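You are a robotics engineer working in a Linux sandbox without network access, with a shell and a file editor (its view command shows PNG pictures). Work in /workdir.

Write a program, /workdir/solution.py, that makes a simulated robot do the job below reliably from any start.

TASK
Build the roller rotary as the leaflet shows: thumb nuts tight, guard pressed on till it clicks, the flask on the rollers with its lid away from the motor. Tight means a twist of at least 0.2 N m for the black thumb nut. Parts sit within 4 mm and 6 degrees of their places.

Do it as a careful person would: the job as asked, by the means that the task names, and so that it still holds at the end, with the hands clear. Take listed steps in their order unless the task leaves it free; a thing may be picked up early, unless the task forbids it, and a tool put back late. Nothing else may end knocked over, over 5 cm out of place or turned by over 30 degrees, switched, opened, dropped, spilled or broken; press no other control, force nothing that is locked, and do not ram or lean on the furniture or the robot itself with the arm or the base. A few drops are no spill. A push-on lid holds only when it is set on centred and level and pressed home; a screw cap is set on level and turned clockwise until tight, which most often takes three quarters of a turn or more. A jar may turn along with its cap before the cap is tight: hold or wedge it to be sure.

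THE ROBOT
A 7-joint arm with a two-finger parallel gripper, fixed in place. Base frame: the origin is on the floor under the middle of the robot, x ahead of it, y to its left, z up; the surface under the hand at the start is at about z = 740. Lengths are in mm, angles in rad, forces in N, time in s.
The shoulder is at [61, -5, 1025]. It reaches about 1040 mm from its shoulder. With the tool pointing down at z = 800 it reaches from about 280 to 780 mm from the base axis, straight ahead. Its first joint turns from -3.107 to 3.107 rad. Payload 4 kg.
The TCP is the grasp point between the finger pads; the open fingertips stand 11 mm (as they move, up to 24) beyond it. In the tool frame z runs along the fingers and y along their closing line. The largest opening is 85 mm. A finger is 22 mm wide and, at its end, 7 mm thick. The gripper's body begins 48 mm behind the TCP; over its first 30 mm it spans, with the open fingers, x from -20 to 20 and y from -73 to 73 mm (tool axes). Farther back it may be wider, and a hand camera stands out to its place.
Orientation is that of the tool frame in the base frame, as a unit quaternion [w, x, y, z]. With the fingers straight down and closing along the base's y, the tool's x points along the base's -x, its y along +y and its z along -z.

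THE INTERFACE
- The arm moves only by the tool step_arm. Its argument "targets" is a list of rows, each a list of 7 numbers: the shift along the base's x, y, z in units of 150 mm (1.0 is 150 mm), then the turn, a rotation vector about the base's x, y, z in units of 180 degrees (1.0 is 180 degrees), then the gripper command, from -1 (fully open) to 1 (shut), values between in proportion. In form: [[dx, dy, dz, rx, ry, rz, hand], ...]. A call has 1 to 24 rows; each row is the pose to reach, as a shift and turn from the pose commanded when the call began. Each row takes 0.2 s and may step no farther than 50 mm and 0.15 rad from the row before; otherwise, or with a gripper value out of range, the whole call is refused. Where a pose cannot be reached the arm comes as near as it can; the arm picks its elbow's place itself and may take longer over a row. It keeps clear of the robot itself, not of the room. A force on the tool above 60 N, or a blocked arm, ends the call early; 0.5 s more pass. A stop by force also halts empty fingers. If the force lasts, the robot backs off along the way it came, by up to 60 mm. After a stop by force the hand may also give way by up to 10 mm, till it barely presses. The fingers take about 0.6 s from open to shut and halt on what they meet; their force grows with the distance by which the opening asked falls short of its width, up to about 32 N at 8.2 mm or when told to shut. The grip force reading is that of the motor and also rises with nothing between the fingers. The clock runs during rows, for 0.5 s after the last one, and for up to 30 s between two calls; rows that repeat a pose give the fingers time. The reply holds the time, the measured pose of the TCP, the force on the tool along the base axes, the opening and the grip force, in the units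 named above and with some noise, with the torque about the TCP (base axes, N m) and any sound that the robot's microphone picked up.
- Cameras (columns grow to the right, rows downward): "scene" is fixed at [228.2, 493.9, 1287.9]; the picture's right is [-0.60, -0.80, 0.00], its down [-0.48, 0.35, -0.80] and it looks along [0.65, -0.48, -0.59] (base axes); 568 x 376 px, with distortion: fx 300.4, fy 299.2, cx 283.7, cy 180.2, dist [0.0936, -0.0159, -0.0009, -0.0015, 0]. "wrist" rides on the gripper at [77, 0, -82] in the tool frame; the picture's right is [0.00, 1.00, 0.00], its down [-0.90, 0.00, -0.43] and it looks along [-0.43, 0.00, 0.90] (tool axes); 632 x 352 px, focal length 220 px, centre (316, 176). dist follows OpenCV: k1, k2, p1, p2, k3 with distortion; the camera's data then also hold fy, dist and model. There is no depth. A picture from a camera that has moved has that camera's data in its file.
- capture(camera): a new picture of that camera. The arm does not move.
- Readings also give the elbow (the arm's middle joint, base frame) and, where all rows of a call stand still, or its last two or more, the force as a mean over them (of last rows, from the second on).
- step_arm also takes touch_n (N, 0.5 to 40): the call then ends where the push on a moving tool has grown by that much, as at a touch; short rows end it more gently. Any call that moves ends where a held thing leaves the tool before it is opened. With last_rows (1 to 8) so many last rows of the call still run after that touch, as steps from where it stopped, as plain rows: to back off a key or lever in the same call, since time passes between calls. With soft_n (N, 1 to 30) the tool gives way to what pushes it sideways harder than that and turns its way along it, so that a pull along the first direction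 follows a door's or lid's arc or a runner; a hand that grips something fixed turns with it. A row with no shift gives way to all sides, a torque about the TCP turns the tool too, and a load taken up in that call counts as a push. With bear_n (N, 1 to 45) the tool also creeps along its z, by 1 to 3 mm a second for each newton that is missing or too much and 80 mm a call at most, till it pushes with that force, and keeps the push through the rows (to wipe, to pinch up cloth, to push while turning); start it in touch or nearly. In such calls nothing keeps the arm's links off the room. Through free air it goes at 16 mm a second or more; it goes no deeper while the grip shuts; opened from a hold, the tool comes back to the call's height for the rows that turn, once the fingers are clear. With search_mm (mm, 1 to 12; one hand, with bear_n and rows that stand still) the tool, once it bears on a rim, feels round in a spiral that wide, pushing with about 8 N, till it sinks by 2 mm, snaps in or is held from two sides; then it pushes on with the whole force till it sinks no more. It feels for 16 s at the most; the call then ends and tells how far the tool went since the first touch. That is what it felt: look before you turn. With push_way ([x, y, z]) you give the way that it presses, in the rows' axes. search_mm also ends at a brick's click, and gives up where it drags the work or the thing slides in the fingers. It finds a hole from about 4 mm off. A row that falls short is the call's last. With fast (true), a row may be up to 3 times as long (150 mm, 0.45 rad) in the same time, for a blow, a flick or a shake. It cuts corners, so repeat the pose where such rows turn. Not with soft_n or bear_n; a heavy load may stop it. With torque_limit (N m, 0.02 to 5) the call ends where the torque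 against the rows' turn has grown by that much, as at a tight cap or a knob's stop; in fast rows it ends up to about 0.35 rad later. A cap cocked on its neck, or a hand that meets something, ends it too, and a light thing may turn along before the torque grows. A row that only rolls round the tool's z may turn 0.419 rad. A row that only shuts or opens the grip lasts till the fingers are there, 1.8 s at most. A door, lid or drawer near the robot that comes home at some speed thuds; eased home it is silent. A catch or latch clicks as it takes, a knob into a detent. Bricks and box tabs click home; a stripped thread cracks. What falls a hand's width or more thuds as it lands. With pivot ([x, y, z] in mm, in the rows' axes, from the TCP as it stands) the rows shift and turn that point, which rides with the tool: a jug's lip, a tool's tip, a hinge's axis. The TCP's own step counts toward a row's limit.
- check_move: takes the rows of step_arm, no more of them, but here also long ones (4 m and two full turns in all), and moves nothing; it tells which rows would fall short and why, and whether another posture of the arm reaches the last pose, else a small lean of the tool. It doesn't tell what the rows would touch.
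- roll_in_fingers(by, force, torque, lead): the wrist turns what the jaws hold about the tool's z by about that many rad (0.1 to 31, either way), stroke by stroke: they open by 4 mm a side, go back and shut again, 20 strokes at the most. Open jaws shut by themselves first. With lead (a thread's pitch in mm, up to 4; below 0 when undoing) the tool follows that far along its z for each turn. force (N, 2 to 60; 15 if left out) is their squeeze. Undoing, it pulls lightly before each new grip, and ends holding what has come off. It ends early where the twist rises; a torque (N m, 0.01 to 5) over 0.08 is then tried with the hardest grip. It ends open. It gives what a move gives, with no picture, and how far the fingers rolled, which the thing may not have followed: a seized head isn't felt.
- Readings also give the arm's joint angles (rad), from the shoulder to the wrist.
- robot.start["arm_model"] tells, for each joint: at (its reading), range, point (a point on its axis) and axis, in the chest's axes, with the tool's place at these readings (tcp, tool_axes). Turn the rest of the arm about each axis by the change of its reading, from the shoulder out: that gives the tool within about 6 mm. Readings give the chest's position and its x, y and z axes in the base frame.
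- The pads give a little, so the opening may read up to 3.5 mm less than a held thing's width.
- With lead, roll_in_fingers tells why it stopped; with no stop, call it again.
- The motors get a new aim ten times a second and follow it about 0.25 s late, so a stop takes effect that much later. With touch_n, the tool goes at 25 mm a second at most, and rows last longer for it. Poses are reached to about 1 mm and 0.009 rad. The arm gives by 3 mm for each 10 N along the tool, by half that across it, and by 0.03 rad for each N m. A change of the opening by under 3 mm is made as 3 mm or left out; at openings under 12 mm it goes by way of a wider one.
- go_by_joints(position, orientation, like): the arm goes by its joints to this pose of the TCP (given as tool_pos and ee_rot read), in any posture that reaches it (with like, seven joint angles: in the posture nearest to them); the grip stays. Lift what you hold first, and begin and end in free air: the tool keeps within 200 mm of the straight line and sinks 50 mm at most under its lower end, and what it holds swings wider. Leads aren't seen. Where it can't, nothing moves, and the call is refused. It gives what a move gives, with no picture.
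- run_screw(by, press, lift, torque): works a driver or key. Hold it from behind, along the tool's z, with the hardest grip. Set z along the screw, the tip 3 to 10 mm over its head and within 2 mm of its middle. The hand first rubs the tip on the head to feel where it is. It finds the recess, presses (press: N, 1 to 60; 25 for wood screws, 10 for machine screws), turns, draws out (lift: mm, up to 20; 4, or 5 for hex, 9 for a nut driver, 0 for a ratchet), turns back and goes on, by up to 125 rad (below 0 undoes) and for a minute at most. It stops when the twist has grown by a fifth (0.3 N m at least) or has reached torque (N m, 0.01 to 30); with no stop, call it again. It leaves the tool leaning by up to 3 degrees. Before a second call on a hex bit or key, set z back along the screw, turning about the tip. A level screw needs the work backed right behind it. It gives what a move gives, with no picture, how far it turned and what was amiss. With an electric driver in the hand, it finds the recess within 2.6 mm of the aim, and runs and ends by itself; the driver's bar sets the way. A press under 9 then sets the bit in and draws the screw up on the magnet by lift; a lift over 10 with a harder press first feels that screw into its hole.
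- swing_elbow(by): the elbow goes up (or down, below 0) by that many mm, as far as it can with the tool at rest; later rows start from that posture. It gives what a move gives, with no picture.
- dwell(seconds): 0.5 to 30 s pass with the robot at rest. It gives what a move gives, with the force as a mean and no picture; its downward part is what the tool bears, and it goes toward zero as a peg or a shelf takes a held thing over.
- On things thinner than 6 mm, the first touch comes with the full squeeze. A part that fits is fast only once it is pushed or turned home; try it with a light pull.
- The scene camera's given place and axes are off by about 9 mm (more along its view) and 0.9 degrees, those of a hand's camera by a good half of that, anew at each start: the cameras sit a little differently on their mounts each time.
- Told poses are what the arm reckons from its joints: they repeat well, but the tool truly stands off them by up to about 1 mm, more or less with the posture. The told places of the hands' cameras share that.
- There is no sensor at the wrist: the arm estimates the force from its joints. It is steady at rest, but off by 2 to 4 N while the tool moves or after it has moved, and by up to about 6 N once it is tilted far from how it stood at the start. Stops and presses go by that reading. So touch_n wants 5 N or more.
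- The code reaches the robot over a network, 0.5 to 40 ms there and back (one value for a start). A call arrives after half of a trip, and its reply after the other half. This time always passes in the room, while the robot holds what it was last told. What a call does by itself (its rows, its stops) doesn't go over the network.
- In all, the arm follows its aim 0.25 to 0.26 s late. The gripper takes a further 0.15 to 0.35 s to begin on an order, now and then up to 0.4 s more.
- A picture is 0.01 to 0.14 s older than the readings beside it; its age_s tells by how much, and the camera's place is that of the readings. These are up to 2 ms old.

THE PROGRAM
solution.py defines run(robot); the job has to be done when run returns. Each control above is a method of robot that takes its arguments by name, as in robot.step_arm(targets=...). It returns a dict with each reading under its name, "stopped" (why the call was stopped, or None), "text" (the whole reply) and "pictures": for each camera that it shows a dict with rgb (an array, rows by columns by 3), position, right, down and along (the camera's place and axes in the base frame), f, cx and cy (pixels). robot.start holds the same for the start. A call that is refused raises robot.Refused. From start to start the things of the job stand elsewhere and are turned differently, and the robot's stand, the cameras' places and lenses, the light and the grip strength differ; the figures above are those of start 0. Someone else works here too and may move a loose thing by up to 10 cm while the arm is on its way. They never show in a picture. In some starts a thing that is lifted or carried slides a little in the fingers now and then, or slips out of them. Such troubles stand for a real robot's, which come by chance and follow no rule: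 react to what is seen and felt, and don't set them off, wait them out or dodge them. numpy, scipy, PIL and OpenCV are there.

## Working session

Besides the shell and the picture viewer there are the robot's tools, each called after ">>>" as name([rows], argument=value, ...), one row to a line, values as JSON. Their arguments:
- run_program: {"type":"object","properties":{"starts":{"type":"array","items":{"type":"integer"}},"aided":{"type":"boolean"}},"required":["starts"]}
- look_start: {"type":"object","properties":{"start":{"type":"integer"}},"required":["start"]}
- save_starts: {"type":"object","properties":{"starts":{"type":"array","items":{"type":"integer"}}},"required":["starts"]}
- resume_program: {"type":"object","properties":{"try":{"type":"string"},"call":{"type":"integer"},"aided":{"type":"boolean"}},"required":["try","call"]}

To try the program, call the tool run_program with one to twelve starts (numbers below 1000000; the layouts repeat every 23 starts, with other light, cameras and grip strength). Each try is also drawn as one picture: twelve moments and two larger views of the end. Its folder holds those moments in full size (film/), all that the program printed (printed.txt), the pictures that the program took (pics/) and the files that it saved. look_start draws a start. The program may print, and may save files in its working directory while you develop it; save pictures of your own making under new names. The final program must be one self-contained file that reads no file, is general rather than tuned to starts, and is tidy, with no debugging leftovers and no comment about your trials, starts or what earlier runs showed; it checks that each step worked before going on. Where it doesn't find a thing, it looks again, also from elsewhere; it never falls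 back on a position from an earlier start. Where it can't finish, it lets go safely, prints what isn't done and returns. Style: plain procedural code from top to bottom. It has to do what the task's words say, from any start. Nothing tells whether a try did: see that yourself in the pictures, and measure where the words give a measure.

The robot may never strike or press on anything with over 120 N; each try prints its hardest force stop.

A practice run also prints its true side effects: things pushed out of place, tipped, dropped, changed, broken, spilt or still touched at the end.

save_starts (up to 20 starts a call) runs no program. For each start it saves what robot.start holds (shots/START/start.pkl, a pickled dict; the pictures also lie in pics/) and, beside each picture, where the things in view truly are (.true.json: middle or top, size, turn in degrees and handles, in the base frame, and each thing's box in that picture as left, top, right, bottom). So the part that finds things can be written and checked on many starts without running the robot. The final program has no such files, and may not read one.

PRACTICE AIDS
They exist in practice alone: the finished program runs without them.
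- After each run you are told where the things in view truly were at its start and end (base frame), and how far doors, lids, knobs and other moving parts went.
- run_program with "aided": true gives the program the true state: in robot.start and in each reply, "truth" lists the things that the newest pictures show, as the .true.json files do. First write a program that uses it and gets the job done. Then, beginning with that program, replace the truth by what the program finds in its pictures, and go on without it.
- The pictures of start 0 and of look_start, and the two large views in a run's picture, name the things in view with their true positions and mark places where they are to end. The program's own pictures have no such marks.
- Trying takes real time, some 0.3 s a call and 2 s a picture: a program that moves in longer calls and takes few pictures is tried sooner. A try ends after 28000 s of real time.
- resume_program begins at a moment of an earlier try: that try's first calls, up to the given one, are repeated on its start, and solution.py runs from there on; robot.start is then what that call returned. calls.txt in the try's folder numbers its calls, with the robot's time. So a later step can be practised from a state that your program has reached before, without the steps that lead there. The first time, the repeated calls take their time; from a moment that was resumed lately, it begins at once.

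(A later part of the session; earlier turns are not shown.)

```bash
cd /workdir && cat src/c_vision.py src/d_arm.py dev/meas.py dev/m1.py dev/show.py
```

```text
# ---------------------------------------------------------------- fitting shapes to pictures

def project(view, points):
    """Pixels of points that are given in the camera's axes."""
    return points[..., :2] / np.maximum(points[..., 2:], 1.0) * view.f + view.centre


def sample(image, pixels):
    flat = pixels.reshape(-1, pixels.shape[-2], 2).astype(np.float32)
    values = cv2.remap(image, flat, None, cv2.INTER_LINEAR, borderMode=cv2.BORDER_REPLICATE)
    return values.reshape(pixels.shape[:-1] + image.shape[2:])


def in_sight(view, points, body, placed, others):
    """Which of a body's points show in the picture. Others are (body, pose in the camera's axes)."""
    seen = apply(placed, points)
    pixels = project(view, seen)
    good = (seen[:, 2] > 30) & (pixels > 3).all(1) & (pixels < view.size - 4).all(1)
    good[good] = view.clear[tuple(np.rint(pixels[good]).astype(int).T[::-1])]
    good[good] = ~hidden(points[good], inverse(placed)[:3, 3], body)
    way = unit(placed[:3, 3])
    for other, where in others:
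        along = np.clip(where[:3, 3] @ way, 0, np.linalg.norm(placed[:3, 3]))
        if np.linalg.norm(where[:3, 3] - along * way) < other.radius + body.radius:
            back = inverse(where)
            good[good] = ~hidden(apply(back, seen[good]), back[:3, 3], other)
    return good


def outline(view, body, placed, others=()):
    """The body's visible edges: their points in its axes, their pixels and their normals in the picture."""
    to_eye = unit(inverse(placed)[:3, 3] - body.points)
    left, right = (to_eye * body.left).sum(1), (to_eye * body.right).sum(1)
    index = np.flatnonzero((left * right < 0) | (body.crease & (np.minimum(left, right) > 0.12)))
    index = index[in_sight(view, body.points[index], body, placed, others)]
    pixels = project(view, apply(placed, body.points[index]))
    run = project(view, apply(placed, body.points[index] + body.tangents[index])) - pixels
    long = np.linalg.norm(run, axis=1) > 0.3 * view.f / np.linalg.norm(placed[:3, 3])
    return body.points[index][long], pixels[long], unit(run[long])[:, ::-1] * (1, -1)


def find_edges(view, pixels, normals, reach):
    """For each pixel, how far off the likeliest edge lies along its normal, and that edge's contrast."""
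    if not len(pixels):
        return np.zeros(0), np.zeros(0)
    steps = np.arange(-reach - 1.5, reach + 1.6, 0.5)
    line = pixels[:, None] + steps[:, None] * normals[:, None]
    aside = normals[:, None, ::-1] * (1, -1)
    profile = sum(sample(view.image, line + k * aside) for k in (-1, 0, 1)) / 3
    change = np.linalg.norm(profile[:, 4:] - profile[:, :-4], axis=2)
    contrast = change / (np.linalg.norm(profile[:, 4:] + profile[:, :-4], axis=2) / 2 + 25)
    before, at, after, steps = change[:, :-2], change[:, 1:-1], change[:, 2:], steps[3:-3]
    contrast = contrast[:, 1:-1] * ((at >= before) & (at > after))
    best = (np.sqrt(contrast) * np.exp(-0.5 * (steps / reach) ** 2)).argmax(1)
    before, at, after, contrast = (a[np.arange(len(best)), best] for a in (before, at, after, contrast))
    return steps[best] + np.clip(0.25 * (after - before) / np.maximum(2 * at - before - after, 1e-6), -0.5, 0.5), contrast


def fit(sights, spread, reaches):
    """Find the numbers x for which the edges of sights(x) lie on those in the pictures.

    sights(x) lists (view, body, its pose in the camera's axes, others); spread is how far each number may stray.
    Returns x and the share of the edges that was met.
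    """
    spread = np.array(spread, float)
    x, met = np.zeros(len(spread)), 0.0
    for reach in reaches:
        marks = []
        for view, body, placed, others in sights(x * spread):
            points, pixels, normals = outline(view, body, placed, others)
            offset, contrast = find_edges(view, pixels, normals, reach)
            marks.append((points, normals, (pixels * normals).sum(1) + offset, np.clip((contrast - 0.03) / 0.12, 0, 1)))
        trust = np.concatenate([m[3] for m in marks])
        if len(trust) < 8:
            return x * spread, 0.0

        def misses(trial):
            return np.concatenate([(project(view, apply(placed, points)) * normals).sum(1) - goal for
                                   (view, _, placed, _), (points, normals, goal, _) in zip(sights(trial * spread), marks)])

        miss = misses(x)
        slope = np.array([misses(x + step) - miss for step in 1e-3 * np.eye(len(x))]).T / 1e-3
        step = np.zeros(len(x))
        for scale in (0.6 * reach, 0.3 * reach, 0.2 * reach, 0.2 * reach):
            weight = trust / (1 + ((miss + slope @ step) / scale) ** 2) / max(1.0, reach / 2) ** 2
            step = -np.linalg.solve(slope.T * weight @ slope + np.eye(len(x)), slope.T * weight @ miss + x)
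        x += step
        met = float(np.mean((np.abs(miss + slope @ step) < 0.9) * np.minimum(3 * trust, 1)))
    return x * spread, met
# ---------------------------------------------------------------- the arm

SHOULDER, UPPER_ARM, FOREARM, HAND_LENGTH = np.array([60.0, 0.0, 1024.8]), 420.8, 314.3, 309.5
DOWN = pose(turn=Y * np.pi)
MOUNT = pose((77, 0.7, -81), Rotation.from_matrix([[0, -0.9027, -0.4302], [1, 0, 0], [0, -0.4302, 0.9027]]).as_matrix())

now = SimpleNamespace()


def wrist_of(tool):
    return tool[:3, 3] - HAND_LENGTH * tool[:3, 2] - SHOULDER


def posture(tool, slack=3.0):
    """The joint angles with the elbow up for a pose of the tool, or None where it is out of reach."""
    wrist = wrist_of(tool)
    span = np.linalg.norm(wrist)
    if not 265 < span < UPPER_ARM + FOREARM - slack or wrist[0] < 120:
        return None
    first = np.arctan2(wrist[1], wrist[0])
    elbow = np.arccos(min(1.0, (span ** 2 - UPPER_ARM ** 2 - FOREARM ** 2) / (2 * UPPER_ARM * FOREARM)))
    second = np.arccos(wrist[2] / span) - np.arctan2(FOREARM * np.sin(elbow), UPPER_ARM + FOREARM * np.cos(elbow))
    rest = (pose(turn=Z * first) @ pose(turn=Y * (second + elbow)))[:3, :3].T @ tool[:3, :3]
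    angles = np.array([first, second, 0, elbow, -np.arctan2(rest[1, 2], rest[0, 2]),
                       np.arccos(np.clip(rest[2, 2], -1, 1)), -np.arctan2(-rest[2, 1], rest[2, 0])])
    return angles if abs(angles[4]) < 1.4 and 0.15 < angles[5] < 1.98 and abs(angles[6]) < 2.9 else None


def drawn_in(tool, slack=3.5):
    """The pose, moved level toward the robot as far as it takes to reach it."""
    wrist = wrist_of(tool)
    excess = np.hypot(*wrist[:2]) - np.sqrt((UPPER_ARM + FOREARM - slack) ** 2 - wrist[2] ** 2)
    return shifted(tool, -unit(wrist * (1, 1, 0)) * max(excess, 0))


def upright(xyz, spin, lean=(0, 0, 0)):
    """A pose with the fingers down, spun about the vertical and then leaned by a rotation vector."""
    return pose(xyz, lean) @ pose(turn=Z * spin) @ DOWN


def spin_and_lean(tool):
    axis = np.cross(-Z, tool[:3, 2])
    lean = unit(axis) * np.arctan2(np.linalg.norm(axis), -tool[2, 2])
    return heading(pose(turn=-lean) @ tool @ DOWN), lean


def note(reply):
    """Keep the newest readings."""
    w, x, y, z = reply["ee_rot"]
    now.reply, now.tool = reply, pose(reply["tool_pos"], Rotation.from_quat([x, y, z, w]).as_matrix())
    return reply


def send(poses, **options):
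    """Run the tool through poses. Tells whether it got to the end unstopped."""
    while poses:
        batch, poses = poses[:21], poses[21:]
        rows = [[*map(float, (p[:3, 3] - now.tool[:3, 3]) / 150), *map(float, turn_between(now.tool, p) / np.pi), now.grip]
                for p in batch]
        if note(now.robot.step_arm(targets=rows, **options))["stopped"] or distance(now.tool, batch[-1]) > 15:
            return False
    return True


def line(start, end, stride):
    turn = turn_between(start, end)
    count = int(max(distance(start, end) / stride, np.linalg.norm(turn) / 0.1)) + 1
    return [pose(start[:3, 3] + (end - start)[:3, 3] * k, pose(turn=turn * k)[:3, :3] @ start[:3, :3])
            for k in np.arange(1, count + 1) / count]


def swing(start, end, stride):
    """Poses from start to end that spin the hand the way round that its last joint allows."""
    (spin_a, lean_a), (spin_b, lean_b) = spin_and_lean(start), spin_and_lean(end)
    a, b = np.array(now.reply["joint angles"]), posture(end, 0)
    expected = b[0] + b[4] + b[6] - (a[0] + a[4] + a[6] - a[2] * np.cos(a[1]))
    spin = expected + wrap(spin_b - spin_a - expected)
    count = int(max(distance(start, end) / stride, (abs(spin) + np.linalg.norm(lean_b - lean_a)) / 0.13)) + 1
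    return [drawn_in(upright(start[:3, 3] + (end - start)[:3, 3] * k, spin_a + spin * k, lean_a + (lean_b - lean_a) * k), 1)
            for k in np.arange(1, count + 1) / count]


def by_joints(tool):
    x, y, z, w = Rotation.from_matrix(tool[:3, :3]).as_quat().tolist()
    note(now.robot.go_by_joints(position=tool[:3, 3].tolist(), orientation=[w, x, y, z], like=posture(tool, 0).tolist()))


def set_opening(width):
    now.grip = float(np.clip(1 - width / 42.5, -1, 1))
    send([now.tool] * 2)
import sys,pickle
exec(open('/workdir/src/a_geom.py').read()); exec(open('/workdir/src/c_vision.py').read())
from show import grid,gam
np.set_printoptions(suppress=True,precision=3,linewidth=160)
MOUNT=pose((77,0.7,-81),np.array([[0,1,0],[-0.9027,0,-0.4302],[-0.4302,0,0.9027]]).T)
def mkview(p):
    R=np.array([p['right'],p['down'],p['along']]).T; R=Rotation.from_matrix(R).as_matrix()
    h,w=p['rgb'].shape[:2]
    clear=np.ones((h,w),bool); 
    cv=np.zeros((h,w),np.uint8); cv2.fillPoly(cv,[np.array([(0,320),(80,290),(150,275),(210,210),(245,210),(245,260),(200,352),(0,352)]),np.array([(632,320),(552,290),(482,275),(425,210),(395,210),(395,260),(440,352),(632,352)])],1); clear=cv==0
    return SimpleNamespace(told=pose(p['position'],R),f=p['f'],centre=np.array([p['cx']-.5,p['cy']-.5]),size=np.array([w,h]),clear=clear,rgb=p['rgb'],image=cv2.GaussianBlur(p['rgb'].astype(np.float32),(0,0),0.6))
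def rectv(v,cam,frame,w,h,s,g=.7):
    a,b=np.meshgrid((np.arange(int(w*s))+.5)/s-w/2,(np.arange(int(h*s))+.5)/s-h/2)
    q=project(v,apply(inverse(cam)@frame,np.stack([a,-b,0*a],-1))).astype(np.float32)
    im=gam(cv2.remap(v.rgb,q,None,cv2.INTER_CUBIC),g)
    for k in range(-int(w/20)*10,int(w/2)+1,10):
        x=int((k+w/2)*s); cv2.line(im,(x,0),(x,10),(255,255,0)); cv2.putText(im,str(k),(x-8,22),0,.35,(255,255,0))
    for k in range(-int(h/20)*10,int(h/2)+1,10):
        y=int((h/2-k)*s); cv2.line(im,(0,y),(10,y),(255,255,0)); cv2.putText(im,str(k),(12,y+4),0,.35,(255,255,0))
    return im
def overlay(v,items,s=3,crop=True,g=.7):
    im=cv2.resize(gam(v.rgb,g),None,fx=s,fy=s,interpolation=cv2.INTER_CUBIC); allp=[]
    for body,placed,others in items:
        _,px,_=outline(v,body,placed,others); allp.append(px)
        for p in px: cv2.circle(im,tuple(np.rint(((p+.5)*s-.5)*16).astype(int)),12,(0,255,0),-1,cv2.LINE_AA,4)
    allp=np.vstack(allp)
    if crop and len(allp):
        lo=np.maximum(allp.min(0)-12,0)*s; hi=(allp.max(0)+12)*s
        im=im[int(lo[1]):int(hi[1]),int(lo[0]):int(hi[0])]
    return im
from meas import *
d=pickle.load(open('shots0.pkl','rb'))
V={k:mkview(p) for k,(p,r) in d.items()}
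plate=shape([box((-140,140),(-59,59),(0,10),'w')])
bar=shape([box((-54,54),(-10,10),(0,10),'w')])
blk=shape([box((-54,54),(-10,10),(0,50),'w')])
obj=[(plate,pose((619,123,740),Z*-93*DEG),['base0','base1','base2','base3','base4','blk0','blk1','nut0']),(bar,pose((482,-165,740),Z*124*DEG),['bar0','grd0','grd1','nut0']),(blk,pose((436,124,740),Z*-175*DEG),['blk0','blk1','base4','base2'])]
def P(x,i): return shifted(obj[i][1]@pose(turn=Z*x[8+3*i]),(x[6+3*i],x[7+3*i],x[15]))
def sights(x):
    D=pose(x[:3],x[3:6])
    return [(V[k],b,inverse(V[k].told@D)@P(x,i),()) for i,(b,T,ks) in enumerate(obj) for k in ks]
x,met=fit(sights,[6]*3+[.012]*3+[1,1,.01]*3+[2],[10,8,6,4,3,2,2,2])
print(x,met)
for v,b,pl,o in sights(x):
    pts,px,n=outline(v,b,pl); off,c=find_edges(v,px,n,2); ok=c>.08
    if ok.sum()>3: print(len(px),ok.sum(),np.median(abs(off[ok])))
pickle.dump((x,[P(x,i) for i in range(3)]),open('cal0.pkl','wb'))
D=pose(x[:3],x[3:6]); B=P(x,0)
ims=[rectv(V['base3'],V['base3'].told@D,B@pose((-100,0,z)),120,130,6) for z in (8,16)]+[rectv(V['base1'],V['base1'].told@D,B@pose((-100,0,z)),120,130,6) for z in (8,16)]
grid(ims,2,'a.png')
import pickle,cv2,numpy as np,sys
def grid(ims,cols,name):
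    h=max(i.shape[0] for i in ims);w=max(i.shape[1] for i in ims)
    rows=(len(ims)+cols-1)//cols
    o=np.zeros((rows*h,cols*w,3),np.uint8)
    for k,i in enumerate(ims): o[k//cols*h:k//cols*h+i.shape[0],k%cols*w:k%cols*w+i.shape[1]]=i
    cv2.imwrite(name,o[...,::-1])
def gam(i,g=0.7): return (255*(i/255.)**g).astype(np.uint8)
```

```bash
cd /workdir && cat runs/007_start2/log.txt; cat runs/007_start2/calls.txt | head -50; ls runs/007_start2 runs/007_start2/pics; cat shots/2/pics/*scene*.true.json | head -c 3500
```

```text
mv 13.8 [500.2, -480.1, 1000.3] [-0.81, 0.94, 0.1, 0.52, -0.08, 1.69, -0.72]  [0.2, -0.1, 0.3] [0.001, 0.001, -0.003]
mv 15.7 [569.7, -260.0, 1000.1] [-0.44, 0.67, 0.07, 1.04, -0.04, 1.43, -1.07]  [-0.3, 0.0, 0.1] [-0.001, 0.001, -0.003]
mv 17.6 [590.7, -39.9, 1000.3] [-0.06, 0.56, 0.03, 1.23, -0.02, 1.34, -1.48]  [0.7, 0.1, 0.3] [-0.0, -0.003, 0.006]
mv 19.3 [589.4, 180.1, 999.9] [0.34, 0.63, 0.02, 1.11, -0.01, 1.4, -1.89]  [-0.6, 0.1, -0.1] [-0.001, -0.001, -0.006]
mv 21.1 [550.1, 399.4, 999.4] [0.68, 0.86, 0.01, 0.69, -0.0, 1.6, -2.25]  [0.1, -0.6, -0.6] [-0.0, -0.0, 0.003]
mv 27.5 [468.6, 529.7, 999.4] [0.86, 1.06, -0.38, 0.3, 0.34, 1.8, 0.6]  [-1.4, -0.3, -0.6] [0.004, 0.001, 0.0]
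mv 29.3 [520.0, 319.8, 999.7] [0.37, 0.69, -0.5, 1.09, 0.31, 1.44, 0.76]  [0.0, -0.2, -0.3] [-0.001, 0.001, 0.0]
sw 30.4 [520.2, 319.5, 999.9] [0.42, 0.67, -0.38, 1.09, 0.24, 1.42, 0.81]  [0.2, -0.5, -0.1] [-0.003, 0.0, -0.003]
mv 32.1 [500.2, 99.8, 999.7] [-0.04, 0.41, -0.39, 1.53, 0.16, 1.24, 1.2]  [0.2, -0.2, -0.3] [-0.001, -0.001, 0.0]
mv 34.5 [500.7, -118.6, 1000.3] [-0.48, 0.42, -0.31, 1.51, 0.13, 1.24, 1.72]  [0.7, 1.4, 0.3] [0.001, 0.004, 0.001]
mv 36.2 [499.8, -340.2, 999.8] [-0.78, 0.64, -0.25, 1.12, 0.15, 1.4, 2.13]  [-0.2, -0.2, -0.2] [0.001, -0.001, 0.003]
mv 39.3 [658.0, -66.5, 910.7] [-0.22, 0.82, -0.25, 1.08, 0.19, 1.26, 1.57]  [0.0, -1.5, 0.7] [0.0, -0.003, 0.0]
mv 43.4 [632.8, -39.0, 908.7] [-0.01, 0.74, 0.12, 1.22, -0.09, 1.19, 0.13]  [-0.2, 1.0, -1.3] [0.004, -0.0, -0.002]
mv 46.7 [658.1, -15.2, 910.0] [0.2, 0.83, 0.51, 1.11, -0.38, 1.3, -1.31]  [0.1, -0.2, 0.0] [0.001, 0.004, -0.006]
sw 47.7 [658.2, -15.5, 910.2] [0.16, 0.81, 0.4, 1.11, -0.3, 1.28, -1.36]  [0.2, -0.5, 0.2] [0.001, 0.001, -0.003]
mv 50.3 [676.0, -23.7, 915.6] [0.28, 0.7, 0.59, 1.4, -0.52, 0.91, -2.03]  [-0.5, 0.2, 0.6] [0.001, -0.0, -0.0]
sw 51.3 [676.1, -23.7, 915.6] [0.23, 0.68, 0.48, 1.4, -0.43, 0.89, -2.09]  [-0.4, 0.2, 0.6] [0.001, -0.0, -0.0]
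fix 52.0 [676.3, -23.6, 914.4] [0.23, 0.69, 0.48, 1.4, -0.43, 0.89, -2.09]  [-0.2, 0.3, -0.6] [0.003, 0.001, 0.0]
fix 52.7 [677.0, -24.5, 915.5] [0.22, 0.69, 0.48, 1.4, -0.43, 0.89, -2.09]  [0.5, -0.6, 0.5] [0.001, -0.0, -0.0]
fix 53.4 [675.9, -24.0, 914.2] [0.24, 0.69, 0.49, 1.4, -0.42, 0.88, -2.1]  [-0.6, -0.1, -0.8] [-0.011, -0.0, -0.002]
1 11.2 s go_by_joints
2 13.8 s step_arm
3 13.8 s capture
4 15.7 s step_arm
5 15.7 s capture
6 17.6 s step_arm
7 17.6 s capture
8 19.3 s step_arm
9 19.3 s capture
10 21.1 s step_arm
11 21.1 s capture
12 25.9 s step_arm
13 27.5 s step_arm
14 27.5 s capture
15 29.3 s step_arm
16 30.4 s swing_elbow
17 30.4 s capture
18 32.1 s step_arm
19 32.1 s capture
20 34.5 s step_arm
21 34.5 s capture
22 36.2 s step_arm
23 36.3 s capture
24 39.3 s step_arm
25 39.3 s capture
26 43.4 s step_arm
27 43.4 s capture
28 46.7 s step_arm
29 47.7 s swing_elbow
30 47.7 s capture
31 50.3 s step_arm
32 51.3 s swing_elbow
33 51.3 s capture
34 52.0 s step_arm
35 52.7 s step_arm
36 53.4 s step_arm
runs/007_start2:
calls.txt
film
film.png
log.txt
pics
printed.txt
shots.pkl
solution.py

runs/007_start2/pics:
000_scene.json
000_scene.png
000_wrist.json
000_wrist.png
004_wrist.json
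004_wrist.png
006_wrist.json
006_wrist.png
009_wrist.json
009_wrist.png
011_wrist.json
011_wrist.png
013_wrist.json
013_wrist.png
017_wrist.json
017_wrist.png
020_wrist.json
020_wrist.png
023_wrist.json
023_wrist.png
025_wrist.json
025_wrist.png
027_wrist.json
027_wrist.png
030_wrist.json
030_wrist.png
032_wrist.json
032_wrist.png
036_wrist.json
036_wrist.png
039_wrist.json
039_wrist.png
{"time_s": 0.0, "things": [{"name": "rotary base", "centre": [658.0, -40.0, 780.0], "size": [280.0, 118.0, 80.0], "yaw": -90.0, "tilt": 0, "foot_top_z": [740.0, 820.0], "box": [182, 160, 263, 231]}, {"name": "drive motor", "centre": [682.0, -228.0, 761.0], "size": [64.0, 42.0, 42.0], "yaw": 168.0, "tilt": 0, "foot_top_z": [740.0, 782.0], "box": [253, 208, 278, 232]}, {"name": "bearing block", "centre": [448.0, -58.0, 765.0], "size": [108.0, 20.0, 50.0], "yaw": -158.0, "tilt": 0, "foot_top_z": [740.0, 790.0], "box": [135, 209, 176, 252]}, {"name": "keeper bar", "centre": [730.0, -314.0, 745.0], "size": [108.0, 20.0, 10.0], "yaw": 175.0, "tilt": 0, "foot_top_z": [740.0, 750.0], "box": [280, 222, 315, 248]}, {"name": "bearing block", "centre": [587.0, -477.0, 765.0], "size": [108.0, 20.0, 50.0], "yaw": 17.0, "tilt": 0, "foot_top_z": [740.0, 790.0], "box": [284, 286, 317, 344]}, {"name": "keeper bar", "centre": [611.0, -411.0, 745.0], "size": [108.0, 20.0, 10.0], "yaw": -179.0, "tilt": 0, "foot_top_z": [740.0, 750.0], "box": [269, 271, 308, 308]}, {"name": "blue roller", "centre": [570.0, 278.0, 755.0], "size": [207.0, 36.0, 36.0], "yaw": -73.0, "tilt": 2, "foot_top_z": [733.0, 776.0], "box": [123, 137, 171, 165]}, {"name": "blue roller", "centre": [761.0, 275.0, 765.0], "size": [207.0, 36.0, 36.0], "yaw": -86.0, "tilt": 3, "foot_top_z": [746.0, 784.0], "box": [178, 113, 215, 142]}, {"name":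 "steel flask", "centre": [463.0, 50.0, 767.0], "size": [108.0, 54.0, 54.0], "yaw": 82.0, "tilt": 2, "foot_top_z": [739.0, 795.0], "box": [132, 188, 161, 223]}, {"name": "black thumb nut", "centre": [781.0, -5.0, 750.0], "size": [26.0, 26.0, 21.0], "yaw": -143.0, "tilt": 0, "foot_top_z": [740.0, 761.0], "box": [242, 162, 250, 171]}, {"name": "black thumb nut", "centre": [449.0, -139.0, 750.0], "size": [26.0, 26.0, 21.0], "yaw": 66.0, "tilt": 0, "foot_top_z": [740.0, 761.0], "box": [166, 246, 178, 257]}, {"name": "black thumb nut", "centre": [574.0, 135.0, 750.0], "size": [26.0, 26.0, 21.0], "yaw": -23.0, "tilt": 0, "foot_top_z": [740.0, 761.0], "box": [164, 169, 174, 178]}, {"name": "black thumb nut", "centre": [595.0, -299.0, 750.0], "size": [26.0, 26.0, 21.0], "yaw": -74.0, "tilt": 0, "foot_top_z": [740.0, 761.0], "box": [250, 253, 261, 264]}, {"name": "wheel guard", "centre": [478.0, -236.0, 751.0], "size": [22.0, 92.0, 66.0], "yaw": 89.0, "tilt": 90, "foot_top_z": [740.0, 762.0], "box": [178, 249, 226, 295]}]}
```

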